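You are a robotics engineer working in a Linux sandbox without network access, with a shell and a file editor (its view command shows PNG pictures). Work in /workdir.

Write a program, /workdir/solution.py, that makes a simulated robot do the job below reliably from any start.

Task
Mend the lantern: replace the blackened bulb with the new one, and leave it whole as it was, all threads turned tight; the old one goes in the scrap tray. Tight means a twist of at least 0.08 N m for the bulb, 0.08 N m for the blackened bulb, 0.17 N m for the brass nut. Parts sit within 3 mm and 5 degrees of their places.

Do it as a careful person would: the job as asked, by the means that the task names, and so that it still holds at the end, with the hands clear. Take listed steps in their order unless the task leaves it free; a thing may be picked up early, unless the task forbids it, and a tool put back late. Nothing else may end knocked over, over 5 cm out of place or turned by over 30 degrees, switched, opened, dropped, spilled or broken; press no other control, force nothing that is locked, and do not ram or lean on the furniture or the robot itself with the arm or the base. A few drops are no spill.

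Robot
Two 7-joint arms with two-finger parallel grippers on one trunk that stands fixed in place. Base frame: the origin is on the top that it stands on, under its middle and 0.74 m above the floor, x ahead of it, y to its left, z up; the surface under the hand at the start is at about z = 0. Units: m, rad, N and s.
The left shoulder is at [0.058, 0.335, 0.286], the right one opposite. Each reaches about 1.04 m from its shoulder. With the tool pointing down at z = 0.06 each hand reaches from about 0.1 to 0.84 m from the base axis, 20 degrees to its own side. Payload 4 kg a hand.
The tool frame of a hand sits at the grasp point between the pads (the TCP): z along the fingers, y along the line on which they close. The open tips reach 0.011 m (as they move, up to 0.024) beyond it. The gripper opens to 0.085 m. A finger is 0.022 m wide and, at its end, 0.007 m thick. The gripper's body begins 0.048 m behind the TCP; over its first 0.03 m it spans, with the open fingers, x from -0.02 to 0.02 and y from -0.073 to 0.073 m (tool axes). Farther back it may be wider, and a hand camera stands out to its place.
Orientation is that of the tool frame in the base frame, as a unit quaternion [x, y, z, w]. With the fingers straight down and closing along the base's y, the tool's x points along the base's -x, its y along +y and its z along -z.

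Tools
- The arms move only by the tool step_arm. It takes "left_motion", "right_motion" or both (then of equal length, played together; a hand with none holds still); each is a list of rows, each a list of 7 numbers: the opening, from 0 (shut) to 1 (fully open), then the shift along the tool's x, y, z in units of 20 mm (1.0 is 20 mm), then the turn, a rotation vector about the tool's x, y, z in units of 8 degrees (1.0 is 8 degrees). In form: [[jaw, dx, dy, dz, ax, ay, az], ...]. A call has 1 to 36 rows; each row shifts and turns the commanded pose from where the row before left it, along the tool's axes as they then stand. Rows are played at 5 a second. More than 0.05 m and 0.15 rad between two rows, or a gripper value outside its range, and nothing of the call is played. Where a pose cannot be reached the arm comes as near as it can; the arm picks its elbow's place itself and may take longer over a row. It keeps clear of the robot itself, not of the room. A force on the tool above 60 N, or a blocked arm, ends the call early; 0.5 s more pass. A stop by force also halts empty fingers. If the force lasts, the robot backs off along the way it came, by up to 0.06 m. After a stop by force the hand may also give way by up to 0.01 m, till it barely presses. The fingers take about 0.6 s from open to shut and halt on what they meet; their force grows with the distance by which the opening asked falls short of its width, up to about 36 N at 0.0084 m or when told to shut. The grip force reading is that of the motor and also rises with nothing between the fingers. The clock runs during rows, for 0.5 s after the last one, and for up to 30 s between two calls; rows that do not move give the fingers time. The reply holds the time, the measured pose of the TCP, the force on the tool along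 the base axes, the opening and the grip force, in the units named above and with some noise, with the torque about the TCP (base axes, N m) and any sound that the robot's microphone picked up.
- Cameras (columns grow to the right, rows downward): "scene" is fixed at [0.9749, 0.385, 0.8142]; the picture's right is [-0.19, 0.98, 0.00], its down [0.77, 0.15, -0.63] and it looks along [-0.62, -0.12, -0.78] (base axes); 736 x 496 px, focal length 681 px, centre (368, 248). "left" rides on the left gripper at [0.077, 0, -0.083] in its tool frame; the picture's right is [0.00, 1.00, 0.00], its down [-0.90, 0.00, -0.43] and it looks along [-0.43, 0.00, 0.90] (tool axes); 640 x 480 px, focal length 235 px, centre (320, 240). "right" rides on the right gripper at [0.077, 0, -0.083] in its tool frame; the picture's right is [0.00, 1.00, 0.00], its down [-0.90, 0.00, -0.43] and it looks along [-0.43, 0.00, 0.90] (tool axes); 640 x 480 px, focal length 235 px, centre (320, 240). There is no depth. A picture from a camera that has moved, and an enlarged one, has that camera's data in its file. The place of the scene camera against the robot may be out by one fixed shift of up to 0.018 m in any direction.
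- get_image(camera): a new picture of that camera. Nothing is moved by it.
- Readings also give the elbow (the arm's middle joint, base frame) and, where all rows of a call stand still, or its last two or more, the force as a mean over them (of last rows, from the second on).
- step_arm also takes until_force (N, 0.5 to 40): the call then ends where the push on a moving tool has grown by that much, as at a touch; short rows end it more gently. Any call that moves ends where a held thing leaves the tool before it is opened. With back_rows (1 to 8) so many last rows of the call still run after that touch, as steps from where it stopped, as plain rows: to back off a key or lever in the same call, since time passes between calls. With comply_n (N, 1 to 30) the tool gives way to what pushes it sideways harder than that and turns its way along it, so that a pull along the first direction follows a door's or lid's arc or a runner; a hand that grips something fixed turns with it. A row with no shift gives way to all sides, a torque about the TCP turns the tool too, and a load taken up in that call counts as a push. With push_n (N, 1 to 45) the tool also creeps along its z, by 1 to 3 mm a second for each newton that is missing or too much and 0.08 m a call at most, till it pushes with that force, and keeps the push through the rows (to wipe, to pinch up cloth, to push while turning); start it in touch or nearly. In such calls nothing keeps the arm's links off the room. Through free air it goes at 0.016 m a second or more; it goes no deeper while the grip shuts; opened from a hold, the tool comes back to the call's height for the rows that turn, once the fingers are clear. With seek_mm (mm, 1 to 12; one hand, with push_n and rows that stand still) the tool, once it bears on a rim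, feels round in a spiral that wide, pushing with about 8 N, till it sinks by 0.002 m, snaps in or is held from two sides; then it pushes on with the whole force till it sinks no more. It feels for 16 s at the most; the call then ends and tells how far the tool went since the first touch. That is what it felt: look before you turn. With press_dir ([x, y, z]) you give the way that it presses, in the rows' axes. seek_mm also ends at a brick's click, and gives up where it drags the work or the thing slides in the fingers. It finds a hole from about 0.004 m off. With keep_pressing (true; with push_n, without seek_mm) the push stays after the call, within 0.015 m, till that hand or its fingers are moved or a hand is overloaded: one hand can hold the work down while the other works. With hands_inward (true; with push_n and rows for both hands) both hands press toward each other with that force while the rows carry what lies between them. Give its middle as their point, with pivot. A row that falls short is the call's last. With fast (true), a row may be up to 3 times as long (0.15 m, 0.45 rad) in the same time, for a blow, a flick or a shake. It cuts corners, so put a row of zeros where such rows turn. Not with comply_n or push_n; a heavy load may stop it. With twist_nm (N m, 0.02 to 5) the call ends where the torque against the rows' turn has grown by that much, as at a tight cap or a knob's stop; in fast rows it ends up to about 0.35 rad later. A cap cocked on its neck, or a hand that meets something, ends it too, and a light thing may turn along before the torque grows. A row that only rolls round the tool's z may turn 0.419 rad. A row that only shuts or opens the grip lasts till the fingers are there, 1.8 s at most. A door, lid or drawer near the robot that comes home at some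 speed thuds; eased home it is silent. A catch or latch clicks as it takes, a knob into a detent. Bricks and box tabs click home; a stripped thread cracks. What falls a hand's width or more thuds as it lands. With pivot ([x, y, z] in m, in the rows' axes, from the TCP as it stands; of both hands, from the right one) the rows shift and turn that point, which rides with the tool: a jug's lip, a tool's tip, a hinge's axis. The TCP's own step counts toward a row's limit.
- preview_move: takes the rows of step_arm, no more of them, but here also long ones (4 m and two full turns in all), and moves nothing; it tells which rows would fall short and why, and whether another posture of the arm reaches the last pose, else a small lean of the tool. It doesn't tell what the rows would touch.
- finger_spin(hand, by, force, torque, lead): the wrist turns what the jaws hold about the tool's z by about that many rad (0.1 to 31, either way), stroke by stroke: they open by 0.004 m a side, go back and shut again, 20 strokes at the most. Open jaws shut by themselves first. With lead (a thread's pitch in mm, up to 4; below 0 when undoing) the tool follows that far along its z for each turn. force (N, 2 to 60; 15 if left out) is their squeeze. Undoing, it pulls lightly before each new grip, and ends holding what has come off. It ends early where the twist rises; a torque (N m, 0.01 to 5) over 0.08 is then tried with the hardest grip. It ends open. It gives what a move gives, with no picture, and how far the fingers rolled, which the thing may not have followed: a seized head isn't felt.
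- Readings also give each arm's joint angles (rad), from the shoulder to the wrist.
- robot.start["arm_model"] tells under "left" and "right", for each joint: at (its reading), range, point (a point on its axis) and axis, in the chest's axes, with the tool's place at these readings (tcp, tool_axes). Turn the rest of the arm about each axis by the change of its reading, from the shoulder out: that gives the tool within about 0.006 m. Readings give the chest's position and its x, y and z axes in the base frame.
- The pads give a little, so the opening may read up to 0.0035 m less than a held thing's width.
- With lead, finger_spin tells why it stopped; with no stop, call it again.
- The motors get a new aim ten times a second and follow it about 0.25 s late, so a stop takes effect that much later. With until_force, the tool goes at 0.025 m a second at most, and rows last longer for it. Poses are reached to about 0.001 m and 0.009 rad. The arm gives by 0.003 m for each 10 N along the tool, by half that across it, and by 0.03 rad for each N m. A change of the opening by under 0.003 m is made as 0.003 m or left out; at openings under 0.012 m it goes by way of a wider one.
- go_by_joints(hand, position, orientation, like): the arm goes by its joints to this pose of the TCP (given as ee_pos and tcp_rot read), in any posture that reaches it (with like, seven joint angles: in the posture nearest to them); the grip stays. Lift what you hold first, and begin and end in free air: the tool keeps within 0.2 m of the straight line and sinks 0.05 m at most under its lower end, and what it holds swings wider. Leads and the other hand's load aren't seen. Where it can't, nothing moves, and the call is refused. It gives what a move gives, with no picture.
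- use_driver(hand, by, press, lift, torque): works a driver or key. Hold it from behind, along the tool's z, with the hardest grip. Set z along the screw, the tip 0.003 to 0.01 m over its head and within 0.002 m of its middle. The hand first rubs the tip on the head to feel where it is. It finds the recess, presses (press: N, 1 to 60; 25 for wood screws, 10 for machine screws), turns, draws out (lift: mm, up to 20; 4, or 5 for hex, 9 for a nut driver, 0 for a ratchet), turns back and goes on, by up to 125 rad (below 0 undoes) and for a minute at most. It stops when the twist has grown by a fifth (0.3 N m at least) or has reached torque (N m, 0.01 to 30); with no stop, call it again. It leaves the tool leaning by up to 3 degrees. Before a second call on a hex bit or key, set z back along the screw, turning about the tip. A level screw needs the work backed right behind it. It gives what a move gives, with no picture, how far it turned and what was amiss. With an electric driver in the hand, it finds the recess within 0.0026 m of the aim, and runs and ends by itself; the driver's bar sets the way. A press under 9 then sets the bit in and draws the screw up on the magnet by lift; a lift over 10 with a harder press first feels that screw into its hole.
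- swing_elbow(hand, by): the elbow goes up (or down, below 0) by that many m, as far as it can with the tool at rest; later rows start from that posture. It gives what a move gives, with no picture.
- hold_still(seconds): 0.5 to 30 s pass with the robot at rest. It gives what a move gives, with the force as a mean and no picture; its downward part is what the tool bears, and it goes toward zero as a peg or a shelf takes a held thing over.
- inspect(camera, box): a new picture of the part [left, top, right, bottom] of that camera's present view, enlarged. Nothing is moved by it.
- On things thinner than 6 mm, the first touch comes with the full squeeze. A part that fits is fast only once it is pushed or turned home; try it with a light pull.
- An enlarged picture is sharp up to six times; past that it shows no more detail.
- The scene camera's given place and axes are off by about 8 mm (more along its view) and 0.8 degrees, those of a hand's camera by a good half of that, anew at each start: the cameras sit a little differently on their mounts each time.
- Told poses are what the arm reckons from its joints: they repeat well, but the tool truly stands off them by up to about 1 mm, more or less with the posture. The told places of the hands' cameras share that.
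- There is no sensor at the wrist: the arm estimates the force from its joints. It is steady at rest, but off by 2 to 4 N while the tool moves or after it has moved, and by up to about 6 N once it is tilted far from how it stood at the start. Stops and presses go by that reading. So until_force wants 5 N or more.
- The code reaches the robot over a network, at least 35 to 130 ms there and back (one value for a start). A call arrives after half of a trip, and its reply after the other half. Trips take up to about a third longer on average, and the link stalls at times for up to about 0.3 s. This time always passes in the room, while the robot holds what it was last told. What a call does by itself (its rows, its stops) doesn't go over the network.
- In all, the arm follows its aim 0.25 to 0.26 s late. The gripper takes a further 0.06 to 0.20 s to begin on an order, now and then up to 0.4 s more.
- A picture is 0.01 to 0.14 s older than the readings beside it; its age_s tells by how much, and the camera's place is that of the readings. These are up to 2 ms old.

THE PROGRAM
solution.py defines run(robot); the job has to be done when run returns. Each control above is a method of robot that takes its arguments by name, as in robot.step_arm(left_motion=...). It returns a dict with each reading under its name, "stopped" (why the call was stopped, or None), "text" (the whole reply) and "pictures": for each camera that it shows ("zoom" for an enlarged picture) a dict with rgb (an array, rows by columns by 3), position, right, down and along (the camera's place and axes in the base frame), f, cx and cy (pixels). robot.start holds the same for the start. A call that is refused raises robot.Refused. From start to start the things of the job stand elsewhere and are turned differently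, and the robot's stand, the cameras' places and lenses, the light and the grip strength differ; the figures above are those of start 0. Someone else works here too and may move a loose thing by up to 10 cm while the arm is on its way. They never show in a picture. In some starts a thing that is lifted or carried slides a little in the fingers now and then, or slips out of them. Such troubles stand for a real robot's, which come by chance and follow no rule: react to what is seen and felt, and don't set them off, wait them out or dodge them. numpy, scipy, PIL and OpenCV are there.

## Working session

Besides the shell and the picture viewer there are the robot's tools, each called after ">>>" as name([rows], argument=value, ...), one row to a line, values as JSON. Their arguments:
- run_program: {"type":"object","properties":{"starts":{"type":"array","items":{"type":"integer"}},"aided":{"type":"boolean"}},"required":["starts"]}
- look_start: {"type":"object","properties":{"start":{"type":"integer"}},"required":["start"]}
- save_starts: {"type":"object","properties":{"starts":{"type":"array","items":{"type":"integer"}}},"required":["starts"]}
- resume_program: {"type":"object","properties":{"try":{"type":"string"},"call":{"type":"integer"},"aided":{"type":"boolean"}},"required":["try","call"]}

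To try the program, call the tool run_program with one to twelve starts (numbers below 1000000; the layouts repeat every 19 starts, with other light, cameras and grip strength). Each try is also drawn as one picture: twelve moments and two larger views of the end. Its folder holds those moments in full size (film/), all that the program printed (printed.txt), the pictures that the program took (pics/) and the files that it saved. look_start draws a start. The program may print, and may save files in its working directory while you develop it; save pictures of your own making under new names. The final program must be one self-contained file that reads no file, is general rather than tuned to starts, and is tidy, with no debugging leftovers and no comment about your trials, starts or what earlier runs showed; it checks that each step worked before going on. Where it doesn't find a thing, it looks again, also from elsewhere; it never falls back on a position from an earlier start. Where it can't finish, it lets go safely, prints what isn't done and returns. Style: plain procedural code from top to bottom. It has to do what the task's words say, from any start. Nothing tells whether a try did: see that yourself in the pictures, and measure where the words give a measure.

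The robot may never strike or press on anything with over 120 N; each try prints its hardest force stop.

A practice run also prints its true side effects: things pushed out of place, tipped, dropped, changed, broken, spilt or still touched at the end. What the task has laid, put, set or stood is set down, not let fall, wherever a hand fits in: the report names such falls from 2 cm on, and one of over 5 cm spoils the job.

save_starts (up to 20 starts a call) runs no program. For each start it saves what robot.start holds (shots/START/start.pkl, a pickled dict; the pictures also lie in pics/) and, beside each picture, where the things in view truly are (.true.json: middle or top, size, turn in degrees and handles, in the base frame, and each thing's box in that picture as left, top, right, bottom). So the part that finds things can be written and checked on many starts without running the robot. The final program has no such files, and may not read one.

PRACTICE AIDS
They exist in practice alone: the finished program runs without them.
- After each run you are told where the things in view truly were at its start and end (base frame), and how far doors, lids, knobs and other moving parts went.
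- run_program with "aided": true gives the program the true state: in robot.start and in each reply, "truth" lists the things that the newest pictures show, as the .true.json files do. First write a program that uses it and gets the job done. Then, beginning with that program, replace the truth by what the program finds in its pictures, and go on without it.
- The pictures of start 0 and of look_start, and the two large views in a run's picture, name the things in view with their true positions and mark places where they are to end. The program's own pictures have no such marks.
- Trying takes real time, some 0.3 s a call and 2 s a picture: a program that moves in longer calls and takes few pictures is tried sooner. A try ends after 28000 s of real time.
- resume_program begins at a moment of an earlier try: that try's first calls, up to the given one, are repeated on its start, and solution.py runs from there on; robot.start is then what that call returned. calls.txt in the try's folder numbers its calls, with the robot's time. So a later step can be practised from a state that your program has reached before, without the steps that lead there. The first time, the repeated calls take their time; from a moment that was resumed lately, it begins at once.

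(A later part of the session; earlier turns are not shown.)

View /tmp/m.png

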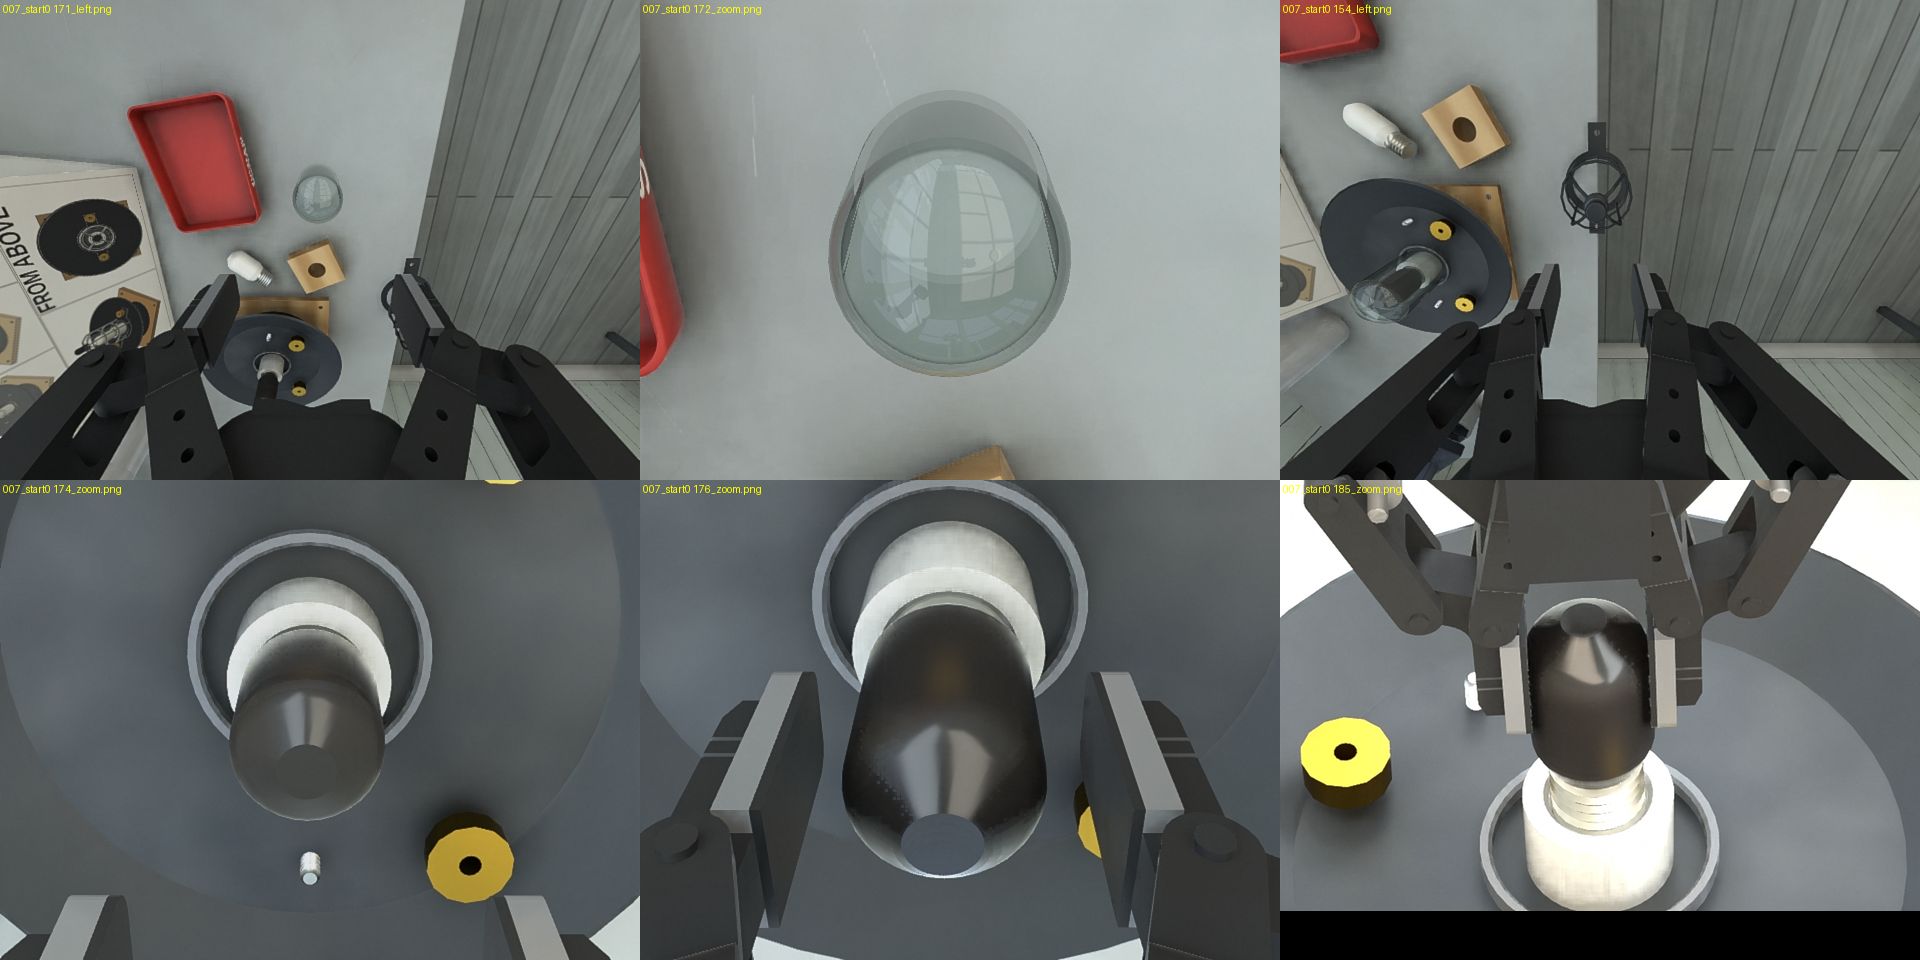

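```bash
cd /workdir; ls -la . src dev runs; cat src/05_sizes.py src/10_motion.py src/20_seeing.py
```

```text
.:
total 44
drwxr-xr-x  8 agent agent  4096 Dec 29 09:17 .
drwxr-xr-x 22 root  root   4096 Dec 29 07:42 ..
drwxr-xr-x  2 agent agent  4096 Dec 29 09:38 dev
drwxr-xr-x  2 agent agent  4096 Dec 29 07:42 pics
drwxr-xr-x 29 agent agent  4096 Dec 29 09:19 runs
drwxr-xr-x 41 agent agent  4096 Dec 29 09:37 shots
-rw-r--r--  1 agent agent 10574 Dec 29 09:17 solution.py
drwxr-xr-x  2 agent agent  4096 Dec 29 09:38 src
drwxr-xr-x  3 agent agent  4096 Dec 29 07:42 start0

dev:
total 52
drwxr-xr-x 2 agent agent 4096 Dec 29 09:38 .
drwxr-xr-x 8 agent agent 4096 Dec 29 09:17 ..
-rw-r--r-- 1 agent agent 2088 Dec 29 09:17 devlog.py
-rw-r--r-- 1 agent agent 1628 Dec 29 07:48 kin.py
-rw-r--r-- 1 agent agent  112 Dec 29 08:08 last.sh
-rw-r--r-- 1 agent agent 2282 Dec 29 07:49 lib0.py
-rw-r--r-- 1 agent agent 4826 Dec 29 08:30 lib1.py
-rw-r--r-- 1 agent agent 1357 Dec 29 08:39 lib2.py
-rw-r--r-- 1 agent agent  512 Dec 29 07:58 mont.py
-rw-r--r-- 1 agent agent 2740 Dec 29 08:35 stance.py
-rw-r--r-- 1 agent agent  370 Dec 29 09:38 t1.py
-rw-r--r-- 1 agent agent 1469 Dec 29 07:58 util.py

runs:
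total 116
drwxr-xr-x 29 agent agent 4096 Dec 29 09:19 .
drwxr-xr-x  8 agent agent 4096 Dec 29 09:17 ..
drwxr-xr-x  4 agent agent 4096 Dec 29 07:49 002_start0
drwxr-xr-x  4 agent agent 4096 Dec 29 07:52 003_start16
drwxr-xr-x  4 agent agent 4096 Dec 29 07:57 004_start16
drwxr-xr-x  4 agent agent 4096 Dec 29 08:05 005_start16
drwxr-xr-x  4 agent agent 4096 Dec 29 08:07 006_start0
drwxr-xr-x  4 agent agent 4096 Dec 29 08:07 006_start11
drwxr-xr-x  4 agent agent 4096 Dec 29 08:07 006_start2
drwxr-xr-x  4 agent agent 4096 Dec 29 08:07 006_start5
drwxr-xr-x  4 agent agent 4096 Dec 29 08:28 007_start0
drwxr-xr-x  4 agent agent 4096 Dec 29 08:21 007_start16
drwxr-xr-x  4 agent agent 4096 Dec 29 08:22 007_start5
drwxr-xr-x  4 agent agent 4096 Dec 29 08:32 008_start16
drwxr-xr-x  4 agent agent 4096 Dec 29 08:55 009_start16
drwxr-xr-x  4 agent agent 4096 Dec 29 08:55 009_start5
drwxr-xr-x  4 agent agent 4096 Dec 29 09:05 010_start0
drwxr-xr-x  4 agent agent 4096 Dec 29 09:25 011_start20
drwxr-xr-x  4 agent agent 4096 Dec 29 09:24 011_start22
drwxr-xr-x  4 agent agent 4096 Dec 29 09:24 011_start23
drwxr-xr-x  4 agent agent 4096 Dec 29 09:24 011_start25
drwxr-xr-x  4 agent agent 4096 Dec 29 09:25 011_start26
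drwxr-xr-x  4 agent agent 4096 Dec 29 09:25 011_start28
drwxr-xr-x  4 agent agent 4096 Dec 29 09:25 011_start29
drwxr-xr-x  4 agent agent 4096 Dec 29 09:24 011_start30
drwxr-xr-x  4 agent agent 4096 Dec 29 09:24 011_start31
drwxr-xr-x  4 agent agent 4096 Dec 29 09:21 011_start34
drwxr-xr-x  4 agent agent 4096 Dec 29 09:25 011_start35
drwxr-xr-x  4 agent agent 4096 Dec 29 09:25 011_start37

src:
total 28
drwxr-xr-x 2 agent agent 4096 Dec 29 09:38 .
drwxr-xr-x 8 agent agent 4096 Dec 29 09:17 ..
-rw-r--r-- 1 agent agent  129 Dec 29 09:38 05_sizes.py
-rw-r--r-- 1 agent agent 4798 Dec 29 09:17 10_motion.py
-rw-r--r-- 1 agent agent 5997 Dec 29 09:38 20_seeing.py
DISH_RADIUS, DISH_TOP, DISH_FLOOR = 0.121, 0.068, 0.056
STUD_RADIUS, STUD_TOP = 0.066, 0.068
NUT_RADIUS, NUT_TOP = 0.0123, 0.075
import cv2
import numpy as np
from scipy import ndimage
from scipy.optimize import least_squares
from scipy.spatial.transform import Rotation

UP = np.array([0.0, 0.0, 1.0])
FULL_OPENING = 0.085
ROW_SHIFT, ROW_TURN = 0.02, np.radians(8)

state = {}


class Trouble(Exception):
    """A step did not work."""


class Slipped(Trouble):
    """The held thing has left the fingers."""


# ---------------------------------------------------------------- geometry

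def unit(angle):
    return np.array([np.cos(angle), np.sin(angle), 0.0])


def heading_of(vector):
    return np.arctan2(vector[1], vector[0])


def wrap(angle):
    return (angle + np.pi) % (2 * np.pi) - np.pi


def at_height(point, z):
    return np.array([point[0], point[1], z])


def gap(a, b):
    return np.hypot(a[0] - b[0], a[1] - b[1])


def turned(vector):
    return Rotation.from_rotvec(vector).as_matrix()


def turn_of(matrix):
    return Rotation.from_matrix(matrix).as_rotvec()


def attitude(heading, lean=0.0):
    """Fingers down, the camera away from heading, the wrist leaning toward it."""
    return turned(heading * UP) @ np.diag([-1.0, 1.0, -1.0]) @ turned([0.0, lean, 0.0])


def heading_and_swing(axes):
    pivot = np.cross(-UP, axes[:, 2])
    sine = np.linalg.norm(pivot)
    swing = pivot / max(sine, 1e-9) * np.arctan2(sine, -axes[2, 2])
    return heading_of((turned(-swing) @ axes)[:, 1]) - np.pi / 2, swing


# ---------------------------------------------------------------- moving

def command(control, **arguments):
    reply = getattr(state["robot"], control)(**arguments)
    state["now"].update(reply)
    return reply


def reading(hand, name):
    return np.array(state["now"][f"{hand}_{name}"])


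def pose(hand):
    return reading(hand, "ee_pos"), Rotation.from_quat(reading(hand, "tcp_rot")).as_matrix()


def shoulder(hand):
    return np.array(state["robot"].start["arm_model"][hand]["point"][1]) + state["now"]["chest position"]


def rows_along(start, path, longest=0.04, widest=0.147):
    """Rows through (place, axes, opening) points, in whole steps of 0.1 mm and 1 mrad."""
    place, axes = start
    rows = []
    for goal, goal_axes, opening in path:
        count = max(np.linalg.norm(goal - place) / longest, np.linalg.norm(turn_of(axes.T @ goal_axes)) / widest)
        for left in range(max(1, int(np.ceil(count))), 0, -1):
            shift = np.round(axes.T @ (goal - place) / left, 4)
            turn = np.round(turn_of(axes.T @ goal_axes) / left, 3)
            place, axes = place + axes @ shift, axes @ turned(turn)
            rows.append([float(x) for x in (opening / FULL_OPENING, *shift / ROW_SHIFT, *turn / ROW_TURN)])
    return rows


def follow(hand, path, start=None, **options):
    """Play a path; true if it ended at the touch or twist that was asked for."""
    rows = rows_along(start or pose(hand), path)
    state["opening"][hand] = path[-1][2]
    for first in range(0, len(rows), 36):
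        reply = command("step_arm", **{f"{hand}_motion": rows[first:first + 36]}, **options)
        why = reply["stopped"] or ""
        if "left the tool" in why:
            raise Slipped(f"the {hand} hand lost what it held")
        if "out of reach" in reply["text"]:
            raise Trouble(f"the {hand} hand fell short of its path")
        if "asked" in why:
            return True
        if why and "seek_mm" not in options:
            raise Trouble(why)
    return False


def move(hand, place, axes=None, opening=None, **options):
    axes = pose(hand)[1] if axes is None else axes
    return follow(hand, [(place, axes, state["opening"][hand] if opening is None else opening)], **options)


def set_opening(hand, opening):
    move(hand, *pose(hand), opening)
    return float(reading(hand, "gripper_width"))


def in_reach(hand, poses):
    rows = rows_along(pose(hand), [(*each, state["opening"][hand]) for each in poses], longest=9, widest=9)
    return "every row is in reach" in state["robot"].preview_move(**{f"{hand}_motion": rows})["text"]


def crossings(hand, start, goal, count=12):
    """Ways from one pose to another: the wrist unwinding first, then round the other way."""
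    (first, swing), (last, goal_swing) = heading_and_swing(start[1]), heading_and_swing(goal[1])
    bearing, goal_bearing = (heading_of(each[0] - shoulder(hand)) for each in (start, goal))
    roll = reading(hand, "joint angles")[6] * (1 if hand == "right" else -1)
    wound = roll + wrap(first - bearing - np.pi - roll)
    best = wrap(last - goal_bearing - np.pi) - wound + wrap(goal_bearing - bearing)
    steps = np.linspace(0, 1, count + 1)[1:]
    return [[(start[0] + s * (goal[0] - start[0]), turned(swing + s * (goal_swing - swing)) @ attitude(first + s * spin))
             for s in steps] for spin in (best, best - np.copysign(2 * np.pi, best))]


# ---------------------------------------------------------------- pictures

def mounted(picture, mount):
    """A picture with its camera's place and axes, corrected by a shift and a turn of the mount."""
    axes = np.column_stack([picture["right"], picture["down"], picture["along"]])
    return dict(picture, place=picture["position"] + axes @ mount[:3], axes=axes @ turned(mount[3:]))


def project(view, points):
    local = (np.asarray(points) - view["place"]) @ view["axes"]
    return view["f"] * local[..., :2] / np.maximum(local[..., 2:], 1e-4) + [view["cx"], view["cy"]]


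def onto_level(view, point, z):
    """Where the line of sight through a point meets the level z."""
    sight = point - view["place"]
    return view["place"] + sight * (z - view["place"][2]) / sight[2]


def colours_at(view, points, blur=0.0):
    """Colours at a two-dimensional array of points; NaN outside the picture."""
    image = view["rgb"].astype(np.float32)
    if blur:
        image = cv2.GaussianBlur(image, (0, 0), blur)
    pixels = np.clip(project(view, points) - 0.5, -9, 9999).astype(np.float32)
    return cv2.remap(image, pixels[..., 0], pixels[..., 1], cv2.INTER_LINEAR, borderValue=(np.nan,) * 3)


def level_grid(middle, reach, z, cell):
    steps = np.arange(-round(reach / cell), round(reach / cell) + 1) * cell
    x, y = np.meshgrid(middle[0] + steps, middle[1] + steps)
    return np.stack([x, y, np.full_like(x, z)], -1)


def disc(radius, cell, size=None):
    steps = np.arange(-round((size or radius) / cell), round((size or radius) / cell) + 1) * cell
    return (np.hypot(*np.meshgrid(steps, steps)) <= radius).astype(np.float32)


def share(mask, kernel):
    """For each cell, the mean of the mask under the kernel."""
    return cv2.filter2D(mask.astype(np.float32), -1, kernel / kernel.sum(), borderType=cv2.BORDER_CONSTANT)


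def peaks(score, grid, least, apart, most):
    score, found = score.copy(), []
    while len(found) < most and score.max() > least:
        found.append(grid.reshape(-1, 3)[score.argmax()])
        score[np.hypot(*(grid - found[-1])[..., :2].transpose(2, 0, 1)) < apart] = -np.inf
    return found


def brightness(colours):
    return colours.mean(-1)


def yellowness(colours):
    return colours[..., :2].mean(-1) - colours[..., 2]


def is_brass(colours):
    return (colours[..., 2] < 0.62 * colours[..., 1]) & (colours[..., 1] > 0.62 * colours[..., 0]) & (yellowness(colours) > 35)


def fit_circle(view, middle, radius, feature, leeway, rays=72):
    """Fit a level circle at whose edge the feature falls: its middle, its radius and the share of the edge seen."""
    ways = np.array([unit(a) for a in np.arange(rays) * 2 * np.pi / rays])
    fit = np.array([middle[0], middle[1], radius])
    for span in (leeway, leeway / 2, leeway / 3):
        start = at_height(fit, middle[2])
        radii = fit[2] + np.linspace(-1.3, 1.3, 105) * span
        levels = feature(colours_at(view, start + radii[None, :, None] * ways[:, None], 1.0))
        fall = np.nan_to_num(-ndimage.gaussian_filter1d(levels, 0.00012 / (radii[1] - radii[0]), order=1))[:, 12:-12]
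        sharp = fall.max(1) > max(1e-6, 0.3 * np.percentile(fall.max(1), 70))
        if sharp.sum() < rays / 4:
            return middle, radius, 0.0
        edge = (start + radii[12:-12][fall.argmax(1), None] * ways)[sharp, :2]

        def misses(x):
            return np.append(np.linalg.norm(edge - x[:2], axis=1) - x[2], 0.3 * (x[2] - radius))

        for scale in (span / 3, 0.0002):
            fit = least_squares(misses, fit, loss="cauchy", f_scale=scale, x_scale=0.001).x
    return at_height(fit, middle[2]), fit[2], np.sum(np.abs(misses(fit)[:-1]) < 0.0005) / rays


# ---------------------------------------------------------------- finding the lantern and its nuts

def dishes_in(view, middle, reach):
    """Places where a dark round dish with brass on it may stand, the likeliest first."""
    cell = 0.005
    grid = level_grid(middle, reach, DISH_TOP, cell)
    colours = colours_at(view, grid)
    dark = brightness(colours) < 0.62 * np.percentile(brightness(view["rgb"]), 70)
    rim = disc(0.112, cell) - disc(0.05, cell, 0.112)
    around = disc(0.17, cell) - disc(0.135, cell, 0.17)
    brass = share(is_brass(colours), disc(0.085, cell)) > 0.003
    return peaks(share(dark, rim) - share(dark, around) + 0.2 * brass, grid, 0.3, 0.1, 3)


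def nuts_in(view, middle, reach):
    """Middles of the nuts' top faces that show at the level of middle, the nearest first."""
    cell = 0.001
    grid = level_grid(middle, reach, middle[2], cell)
    colours = colours_at(view, grid, 0.7)
    if not is_brass(colours).any():
        return []
    face = np.where(is_brass(colours), np.minimum(1, yellowness(colours) / np.percentile(yellowness(colours)[is_brass(colours)], 40)), 0)
    score = share(face, disc(0.012, cell) - disc(0.004, cell, 0.012)) - share(face, disc(0.02, cell) - disc(0.014, cell, 0.02))
    fits = [fit_circle(view, place, NUT_RADIUS, yellowness, 0.003) for place in peaks(score, grid, 0.4, 0.02, 4)]
    return sorted(((place, radius) for place, radius, seen in fits if seen > 0.5 and abs(radius / NUT_RADIUS - 1) < 0.2),
                  key=lambda fit: gap(fit[0], middle))


def solve_mount(sightings, nuts):
    """The camera's mount and the nuts' places that best explain where the nuts were sighted."""
    def misses(x):
        tops = [at_height(x[6 + 2 * i:], NUT_TOP) for i in (0, 1)]
        errors = [(project(mounted(picture, x[:6]), tops[i]) - pixel) / picture["f"]
                  * np.linalg.norm(tops[i] - picture["position"]) / 0.0004 for picture, i, pixel in sightings]
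        return np.concatenate(errors + [x[:3] / 0.004, x[3:6] / 0.006, [(gap(*tops) - 2 * STUD_RADIUS) / 0.0002]])

    x = least_squares(misses, np.r_[np.zeros(6), nuts[0][:2], nuts[1][:2]], loss="soft_l1", f_scale=2, x_scale=0.001).x
    return x[:6], [at_height(x[6:], NUT_TOP), at_height(x[8:], NUT_TOP)], np.median(np.abs(misses(x))) * 0.0004
```

```bash
cd /workdir; cat /tmp/e4.py; cat dev/devlog.py dev/t1.py dev/mont.py
```

```text
D=np.radians
def travel(h,p,R,opening=None):
    for way in crossings(h,pose(h),(np.array(p,float),R)):
        if in_reach(h,way): return follow(h,[(*e,state['opening'][h] if opening is None else opening) for e in way])
    raise Trouble('no way %s'%p)
def zoom(h,P,half):
    p,R=pose(h); d=R.T@(P-p)-[0.077,0,-0.083]; z=d@[-0.43,0,0.9028]; u=320+234.6*d[1]/z; v=240+234.6*(d@[-0.9028,0,-0.43])/z
    a=half*4/3; u=np.clip(u,a,640-a); v=np.clip(v,half,480-half)
    command('inspect',camera=h,box=[int(u-a),int(v-half),int(u+a),int(v+half)])
def stance(c,yaw,t=D(15),depth=0.019):
    R=attitude(yaw,t); return np.array(c)-R[:,2]*depth,R
def run(robot):
    state.update(robot=robot,now=dict(robot.start),opening={'left':.085,'right':.085})
    try: job(robot)
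    except Trouble as e: log('TROUBLE',e)
def job(robot):
    C=np.array(truth('wire cage')[0]['centre']); h,o=('left','right') if C[1]>0 else ('right','left'); al=D(45 if C[1]>0 else -45)
    C=np.array([0.3889,0.2475,0]) if h=='left' else np.array([0.2475,-0.3889,0])
    U,V=unit(al),unit(al+np.pi/2)
    move(o,at_height(shoulder(o)+0.32*unit(heading_of(pose(o)[0]-shoulder(o))),0.38))
    move(h,at_height(pose(h)[0],0.36))
    for u,z,yaw in ((0.34,0.35,90),(0.17,0.35,90),(0,0.35,90)):
        travel(h,C+u*U-0.02*V+UP*z,attitude(al+D(yaw))); command('get_image',camera=h)
    zoom(h,C+UP*0.075,70)
    s=1 if h=='left' else -1
    for z,yaw,off in ((0.34,180+s*90,0.04),(0.225,180+s*90,0.01),(0.225,180,0.02),(0.225,180-s*90,0.01)):
        travel(h,C+off*unit(al+D(yaw))+UP*z,attitude(al+D(yaw))); zoom(h,C+UP*0.075,70 if z>0.3 else 90)
    # bulb
    for rep in range(2):
        t=truth('bulb')[0]; B=np.array(t['centre']); yaw=D(t['yaw']+90)
        if abs(wrap(yaw-heading_of(B-shoulder(h))))<np.pi/2: yaw+=np.pi
        if rep==0:
            move(h,at_height(pose(h)[0],0.3)); travel(h,at_height(B,0.3),attitude(yaw),0.05)
        travel(h,at_height(B,0.13),attitude(yaw),0.05); zoom(h,B,70)
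        t=truth('bulb')[0]; B=np.array(t['centre']); yaw+=wrap(2*(D(t['yaw']+90)-yaw))/2
        travel(h,at_height(B,0.07),attitude(yaw))
        move(h,at_height(B,0.029),until_force=8); set_opening(h,0.026); zoom(h,B,70)
        try:
            for d in ([0,0,.02],[0,0,.04],.03*U,-.03*U,[0,0,.1],.1*U,-.1*U,.1*U,-.1*U,[0,0,-.1],[0,0,-.04]):
                move(h,pose(h)[0]+d)
            zoom(h,pose(h)[0],70)
            move(h,at_height(pose(h)[0],0.024),until_force=6)
        except Slipped: 
            command('hold_still',seconds=2); command('get_image',camera=h)
        set_opening(h,0.05); move(h,at_height(pose(h)[0],0.13))
    move(h,at_height(pose(h)[0],0.26))
    # rolling
    N=C+0.066*U+UP*0.07; y0,y1=al+s*D(17),al+s*D(42)
    p,R=stance(N,y1); travel(h,at_height(p,0.26),R,0.032); move(h,p+UP*0.05,R); zoom(h,N,50); move(h,p,R,until_force=8); zoom(h,N,45)
    lo,hi=sorted((y0,y1))
    arc=lambda a,b,w:[(*stance(N,a+(b-a)*k/3),w) for k in (1,2,3)]
    follow(h,[(*stance(N,lo),0.032)])
    follow(h,([(*stance(N,lo),0.018)]+arc(lo,hi,0.018)+[(*stance(N,hi),0.032)]+arc(hi,lo,0.032))*3,start=stance(N,lo))
    p,R=stance(N,y0); move(h,p,R,0.028); move(h,p,R)
    e,n=unit(y0),unit(y0+np.pi/2)
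    def roll(sign,push,cycles):
        a=(0.0018+push)*sign
        loop=[(.009,-a),(.003,-a),(-.003,-a),(-.003,a),(.003,a),(.009,a)]
        follow(h,[(p+e*x+n*y,R,0.028) for x,y in loop*cycles+[(.009,0)]],start=(p+e*.009,R))
    move(h,p+e*.009,R)
    for push in (0.0007,0.0007,0.0012,0.0012,0.0018,0.0018,0.0025,0.0025): roll(1,push,1)
    roll(1,0.0018,2); roll(1,0.0018,2); roll(-1,0.0018,2);roll(-1,0.0018,2); roll(-1,0.0018,5); roll(-1,0.0018,5)
    move(h,p,R,0.032); move(h,p+UP*0.15,R)


# ---- development log
np.set_printoptions(precision=4, suppress=True, linewidth=200)
LOG = open("log.txt", "w")
def log(*a): print(*a, file=LOG, flush=True)
def truth(name): return [t for t in state["now"].get("truth", []) if t["name"] == name and "centre" in t]
_command = command
_seen = {}
def command(control, **arguments):
    import inspect
    reply = _command(control, **arguments)
    state["calls"] = state.get("calls", 0) + 1
    if control in ("inspect", "get_image"): 
        return reply
    who = "<".join(f.function for f in inspect.stack()[1:5] if f.function not in ("follow", "move", "run", "<module>"))
    hands = [h for h in ("left", "right") if h + "_motion" in arguments or arguments.get("hand") == h] or [state.get("last", "left")]
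    h = state["last"] = hands[0]
    p, R = pose(h); y, sw = heading_and_swing(R)
    s = "%s %s t%.1f %s y%.1f l%.1f F%s Mz%.2f w%.1f/%.0f" % (who[:40], h[0], reply["clock"], (p * 1000).round(1), np.degrees(y), np.degrees(np.linalg.norm(sw)), reply[h + "_force"], reply[h + "_moment"][2], reply[h + "_gripper_width"] * 1000, reply[h + "_finger_force"])
    ex = [l for l in reply["text"].split("\n") if not l.startswith(("left_", "right_", "chest", "clock", "left joints", "right joints"))]
    if ex: s += " !" + "|".join(ex).replace("; the commanded pose now lies on the row's line, as far along as the tool got", "").replace("the force on the tool changed by as much as was asked", "force").replace("; the commanded pose is now the measured one", "").replace("stopped in ", "")
    count = {}
    for t in reply.get("truth", []):
        if "centre" not in t: continue
        k = t["name"] + str(count.setdefault(t["name"], 0)); count[t["name"]] += 1
        v = (t["centre"], t["yaw"], t["tilt"])
        if k in _seen and _seen[k] != v:
            c = np.array(t["centre"]); s += " {%s %s y%d t%d" % (k, (c * 1000).round().astype(int), t["yaw"], t["tilt"])
            if np.linalg.norm(c - p) < 0.1: s += " hand%s" % (R.T @ (c - p) * 1000).round(1)
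            s += "}"
        _seen[k] = v
    log(s)
    return reply
import glob,pickle,json,sys,warnings
sys.path.insert(0,'/workdir/dev')
for f in sorted(glob.glob('/workdir/src/[0-4]*.py')): exec(open(f).read())
from util import pic
np.set_printoptions(precision=2,suppress=True,linewidth=200)
A=np.array([0.3889,0.2475,0]);B=np.array([0.2475,-0.3889,0])
def lant(s): return (A,np.radians(45)) if s%19 in (0,6) else (B,np.radians(-45))
import sys
from PIL import Image, ImageDraw
out,cols,w=sys.argv[1],int(sys.argv[2]),int(sys.argv[3]); fs=sys.argv[4:]
ims=[]
for f in fs:
    im=Image.open(f).convert('RGB'); im=im.resize((w,int(im.height*w/im.width)),Image.LANCZOS); ImageDraw.Draw(im).text((3,3),'/'.join(f.split('/')[-3:]).replace('/pics/',' ')[-40:],fill=(255,255,0)); ims.append(im)
h=max(i.height for i in ims)
M=Image.new('RGB',(cols*w,h*((len(ims)+cols-1)//cols)))
for i,im in enumerate(ims): M.paste(im,(i%cols*w,i//cols*h))
M.save(out)
```

```bash
cd /workdir; cat dev/util.py dev/kin.py dev/stance.py; ls runs/011_start20/pics runs/011_start25/pics; ls runs/007_start0/pics; python3 - <<'E'
import json
print(open('/workdir/shots/0/pics/000_scene.true.json').read()[:3000] if __import__('os').path.exists('/workdir/shots/0/pics/000_scene.true.json') else __import__('os').listdir('/workdir/shots/0'))
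E
```

```text
import json,numpy as np,cv2
def pic(f):
    f=f.replace('.png','')
    c={k:(np.array(v) if isinstance(v,list) else v) for k,v in json.load(open(f+'.json')).items()}
    c['rgb']=cv2.imread(f+'.png')[...,::-1].copy(); return c
def proj(c,P):
    d=np.asarray(P,float)-c['position']; z=d@c['along']
    return np.stack([c['cx']+c['f']*(d@c['right'])/z,c['cy']+c['f']*(d@c['down'])/z],-1)
def rect(c,o,a,b,ur,vr,s,grid=0.01,gamma=0.7):
    U,V=np.meshgrid(np.arange(ur[0],ur[1],1/s),np.arange(vr[1],vr[0],-1/s))
    m=proj(c,np.asarray(o)+U[...,None]*np.asarray(a)+V[...,None]*np.asarray(b)).astype('f4')-0.5
    im=cv2.remap(c['rgb'],m[...,0],m[...,1],cv2.INTER_CUBIC)
    im=(255*(im/255.)**gamma).astype('u1'); g=im.copy()
    if grid:
        for u in np.arange(np.ceil(ur[0]/grid)*grid,ur[1],grid):
            x=int((u-ur[0])*s); cv2.line(g,(x,0),(x,im.shape[0]),(255,0,0) if abs(u)<1e-6 else (0,160,255),1)
        for v in np.arange(np.ceil(vr[0]/grid)*grid,vr[1],grid):
            y=int((vr[1]-v)*s); cv2.line(g,(0,y),(im.shape[1],y),(255,0,0) if abs(v)<1e-6 else (0,160,255),1)
        im=cv2.addWeighted(im,.65,g,.35,0)
        for u in np.arange(np.ceil(ur[0]/grid)*grid,ur[1],grid): cv2.putText(im,'%d'%round(u*1000),(int((u-ur[0])*s),12),0,0.35,(255,255,0))
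        for v in np.arange(np.ceil(vr[0]/grid)*grid,vr[1],grid): cv2.putText(im,'%d'%round(v*1000),(0,int((vr[1]-v)*s)),0,0.35,(255,255,0))
    return im
def save(f,im): cv2.imwrite(f,im[...,::-1])
import numpy as np, pickle
from scipy.spatial.transform import Rotation as Rot
def load(s): return pickle.load(open(f'/workdir/shots/{s}/start.pkl','rb'))
class Arm:
    def __init__(s,st,hand):
        m=st['arm_model'][hand]
        s.at=np.array(m['at']); s.rng=np.array(m['range']); s.pt=np.array(m['point'])+np.array(st['chest position']); s.ax=np.array(m['axis']); s.ax/=np.linalg.norm(s.ax,axis=1)[:,None]
        s.tcp=np.array(m['tcp'])+np.array(st['chest position']); s.R=np.array(m['tool_axes']).T
    def fk(s,q):
        R=np.eye(3); t=np.zeros(3); P=[];A=[]
        for i in range(7):
            P.append(R@s.pt[i]+t); A.append(R@s.ax[i])
            Ri=Rot.from_rotvec(s.ax[i]*(q[i]-s.at[i])).as_matrix()
            t=R@(s.pt[i]-Ri@s.pt[i])+t; R=R@Ri
        return R@s.tcp+t,R@s.R,np.array(P),np.array(A)
    def ik(s,p,Rt,q0,n=80):
        q=np.array(q0,float)
        for k in range(n):
            t,R,P,A=s.fk(q)
            e=np.r_[p-t,0.3*Rot.from_matrix(Rt@R.T).as_rotvec()]
            if np.linalg.norm(e)<2e-5: break
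            J=np.vstack([np.cross(A,t-P).T,0.3*A.T])
            free=np.ones(7,bool)
            for _ in range(3):
                Jf=J*free
                d=Jf.T@np.linalg.solve(Jf@Jf.T+1e-4*np.eye(6),e)
                bad=((q+d<s.rng[:,0])&(q<=s.rng[:,0]+1e-6))|((q+d>s.rng[:,1])&(q>=s.rng[:,1]-1e-6))
                if not bad.any(): break
                free&=~bad
            d*=min(1,0.4/np.abs(d).max())
            q=np.clip(q+d,s.rng[:,0],s.rng[:,1])
        return q,np.linalg.norm(e)
def down(yaw):
    return Rot.from_euler('z',yaw).as_matrix()@np.diag([-1.,1,-1])
import numpy as np
from scipy.spatial.transform import Rotation as Rot
from scipy.spatial import cKDTree
def box(c,h,R=np.eye(3),d=0.002):
    g=np.stack(np.meshgrid(*[np.linspace(-a,a,max(2,int(2*a/d)+1)) for a in h]),-1).reshape(-1,3)
    g=g[(np.abs(np.abs(g)-h)<1e-9).any(1)]
    return g@R.T+c
def link(a,b,hx,r):
    a,b=np.array([0,*a]),np.array([0,*b]); L=np.linalg.norm(b-a); z=(b-a)/L; R=np.stack([[1,0,0],np.cross(z,[1,0,0]),z],1)
    return box((a+b)/2,np.array([hx,r,L/2+r*0.7]),R)
def hand(w):
    fy=w/2+0.007; fz=-0.078+np.sqrt(0.0572**2-(fy-0.0127)**2); tip=fz+0.0445
    ang=np.arcsin((fy-0.0127)/0.0572); dy,dz=0.0306+0.0317*np.cos(0.58-ang),-0.0845+0.0317*np.sin(0.58-ang)
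    parts={'finger':box([0,w/2+.0065,tip-.021],np.array([.011,.0065,.021])),
      'follower':link((fy,fz),(fy+.018,fz-.007),.0135,.006),
      'coupler':link((fy+.018,fz-.007),(dy,dz),.0135,.007),
      'knuckle':link((fy,fz),(.0127,-.078),.0195,.006)}
    parts={k:np.vstack([v,v*[1,-1,1]]) for k,v in parts.items()}
    parts['body']=box([0,0,-.078],np.array([.02,.04,.028]))
    t=np.linspace(0,6.28,80); parts['cyl']=np.vstack([np.c_[.0375*np.cos(t),.0375*np.sin(t),t*0+z] for z in np.arange(-.103,-.15,-.003)])
    parts['cam']=box([.084,0,-.0985],np.array([.012,.014,.012]),Rot.from_rotvec([0,-0.444,0]).as_matrix())
    parts['block']=box([-.04,0,-.104],np.array([.013,.015,.019]))
    return parts
def cage():
    t=np.linspace(0,6.28,200); P=[]
    for z in (.092,.131): P.append(np.c_[.0395*np.cos(t),.0395*np.sin(t),t*0+z,t*0+.002])
    for a in np.radians([45,135,225,315]):
        r=np.interp(np.linspace(0,4,120),range(5),[.039,.039,.036,.025,.012]); z=np.interp(np.linspace(0,4,120),range(5),[.059,.138,.147,.159,.162])
        P.append(np.c_[r*np.cos(a),r*np.sin(a),z,r*0+.002])
    for z in (.170,.176,.181):
        for r in (.0075,.004): P.append(np.c_[r*np.cos(t),r*np.sin(t),t*0+z,t*0+.003])
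    P.append(np.c_[.0105*np.cos(t),.0105*np.sin(t),t*0+.163,t*0+.002])
    return np.vstack(P)
if __name__=='__main__':
    C=cage(); H=hand(0.032)
    for side in (1,-1):
        print('camera','outward' if side==1 else 'inward')
        for tau in (0,6,10,14,18,22,26,30):
            row=[]
            for d in (0,10,20,25,30,35,40,45,50,55):
                b=np.array([np.cos(np.radians(d)),np.sin(np.radians(d)),0]); t=np.radians(tau)
                z=-(np.sin(t)*b+[0,0,np.cos(t)]); x=side*(np.cos(t)*b-[0,0,np.sin(t)]); R=np.stack([x,np.cross(z,x),z],1)
                p=np.array([.066,0,.071])-z*0.019
                cl={k:(cKDTree(v@R.T+p).query(C[:,:3])[0]-C[:,3]).min() for k,v in H.items()}
                k=min(cl,key=cl.get); row.append('%4.1f%-3s'%(cl[k]*1000,k[:3]))
            print('%2d'%tau,' '.join(row))
runs/011_start20/pics:
000_left.json
000_left.png
000_right.json
000_right.png
000_scene.json
000_scene.png
006_right.json
006_right.png
009_right.json
009_right.png
013_right.json
013_right.png
014_zoom.json
014_zoom.png
017_zoom.json
017_zoom.png
021_zoom.json
021_zoom.png
024_zoom.json
024_zoom.png
028_zoom.json
028_zoom.png
035_zoom.json
035_zoom.png
041_zoom.json
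041_zoom.png
055_zoom.json
055_zoom.png
063_zoom.json
063_zoom.png
069_zoom.json
069_zoom.png
083_zoom.json
083_zoom.png
093_zoom.json
093_zoom.png
095_zoom.json
095_zoom.png

runs/011_start25/pics:
000_left.json
000_left.png
000_right.json
000_right.png
000_scene.json
000_scene.png
006_left.json
006_left.png
009_left.json
009_left.png
013_left.json
013_left.png
014_zoom.json
014_zoom.png
018_zoom.json
018_zoom.png
021_zoom.json
021_zoom.png
025_zoom.json
025_zoom.png
028_zoom.json
028_zoom.png
035_zoom.json
035_zoom.png
041_zoom.json
041_zoom.png
056_zoom.json
056_zoom.png
063_zoom.json
063_zoom.png
069_zoom.json
069_zoom.png
083_zoom.json
083_zoom.png
093_zoom.json
093_zoom.png
095_zoom.json
095_zoom.png
000_left.json
000_left.png
000_right.json
000_right.png
000_scene.json
000_scene.png
005_left.json
005_left.png
007_zoom.json
007_zoom.png
010_zoom.json
010_zoom.png
060_zoom.json
060_zoom.png
062_zoom.json
062_zoom.png
064_zoom.json
064_zoom.png
067_zoom.json
067_zoom.png
070_zoom.json
070_zoom.png
073_zoom.json
073_zoom.png
075_zoom.json
075_zoom.png
123_zoom.json
123_zoom.png
125_zoom.json
125_zoom.png
127_zoom.json
127_zoom.png
130_zoom.json
130_zoom.png
132_zoom.json
132_zoom.png
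135_left.json
135_left.png
136_zoom.json
136_zoom.png
138_zoom.json
138_zoom.png
141_left.json
141_left.png
142_zoom.json
142_zoom.png
144_zoom.json
144_zoom.png
146_left.json
146_left.png
147_zoom.json
147_zoom.png
152_zoom.json
152_zoom.png
154_left.json
154_left.png
155_zoom.json
155_zoom.png
157_zoom.json
157_zoom.png
159_zoom.json
159_zoom.png
163_zoom.json
163_zoom.png
164_zoom.json
164_zoom.png
169_zoom.json
169_zoom.png
171_left.json
171_left.png
172_zoom.json
172_zoom.png
174_zoom.json
174_zoom.png
176_zoom.json
176_zoom.png
177_scene.json
177_scene.png
178_zoom.json
178_zoom.png
181_zoom.json
181_zoom.png
184_zoom.json
184_zoom.png
185_zoom.json
185_zoom.png
{"time_s": 0.0, "things": [{"name": "glass globe", "centre": [0.389, 0.247, 0.103], "size": [0.058, 0.058, 0.094], "yaw": 45.0, "tilt": 0, "foot_top_z": [0.056, 0.15], "box": [327, 212, 371, 277]}, {"name": "wire cage", "centre": [0.389, 0.247, 0.12], "size": [0.156, 0.09, 0.128], "yaw": 45.0, "tilt": 0, "foot_top_z": [0.056, 0.184], "box": [315, 196, 388, 304]}, {"name": "bulb", "centre": [0.488, 0.386, 0.016], "size": [0.033, 0.033, 0.079], "yaw": 7.0, "tilt": 91, "foot_top_z": [-0.007, 0.04], "box": [405, 341, 464, 368]}, {"name": "brass nut", "centre": [0.342, 0.201, 0.067], "size": [0.025, 0.024, 0.016], "yaw": 45.0, "tilt": 0, "foot_top_z": [0.059, 0.075], "box": [317, 219, 334, 236]}, {"name": "brass nut", "centre": [0.436, 0.294, 0.067], "size": [0.025, 0.024, 0.016], "yaw": 45.0, "tilt": 0, "foot_top_z": [0.059, 0.075], "box": [367, 279, 385, 298]}, {"name": "blackened bulb", "centre": [0.389, 0.247, 0.098], "size": [0.033, 0.033, 0.079], "yaw": 45.0, "tilt": 0, "foot_top_z": [0.058, 0.137], "box": [337, 222, 361, 259]}, {"name": "scrap tray", "top": [0.567, 0.527, 0.004], "size": [0.148, 0.108], "yaw":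 -126.0}, {"name": "leaflet", "centre": [0.278, 0.534, 0.133], "size": [0.42, 0.193, 0.265], "yaw": 40.0, "tilt": 0, "foot_top_z": [0.0, 0.265], "box": [424, 29, 736, 395]}, {"name": "scrap tray", "centre": [0.567, 0.527, 0.015], "size": [0.16, 0.12, 0.03], "yaw": 54.0, "tilt": 0, "foot_top_z": [0.0, 0.03], "box": [461, 357, 618, 496]}, {"name": "bulb block", "centre": [0.565, 0.313, 0.012], "size": [0.07, 0.07, 0.024], "yaw": 70.0, "tilt": 0, "foot_top_z": [0.0, 0.024], "box": [333, 360, 407, 435]}]}
```

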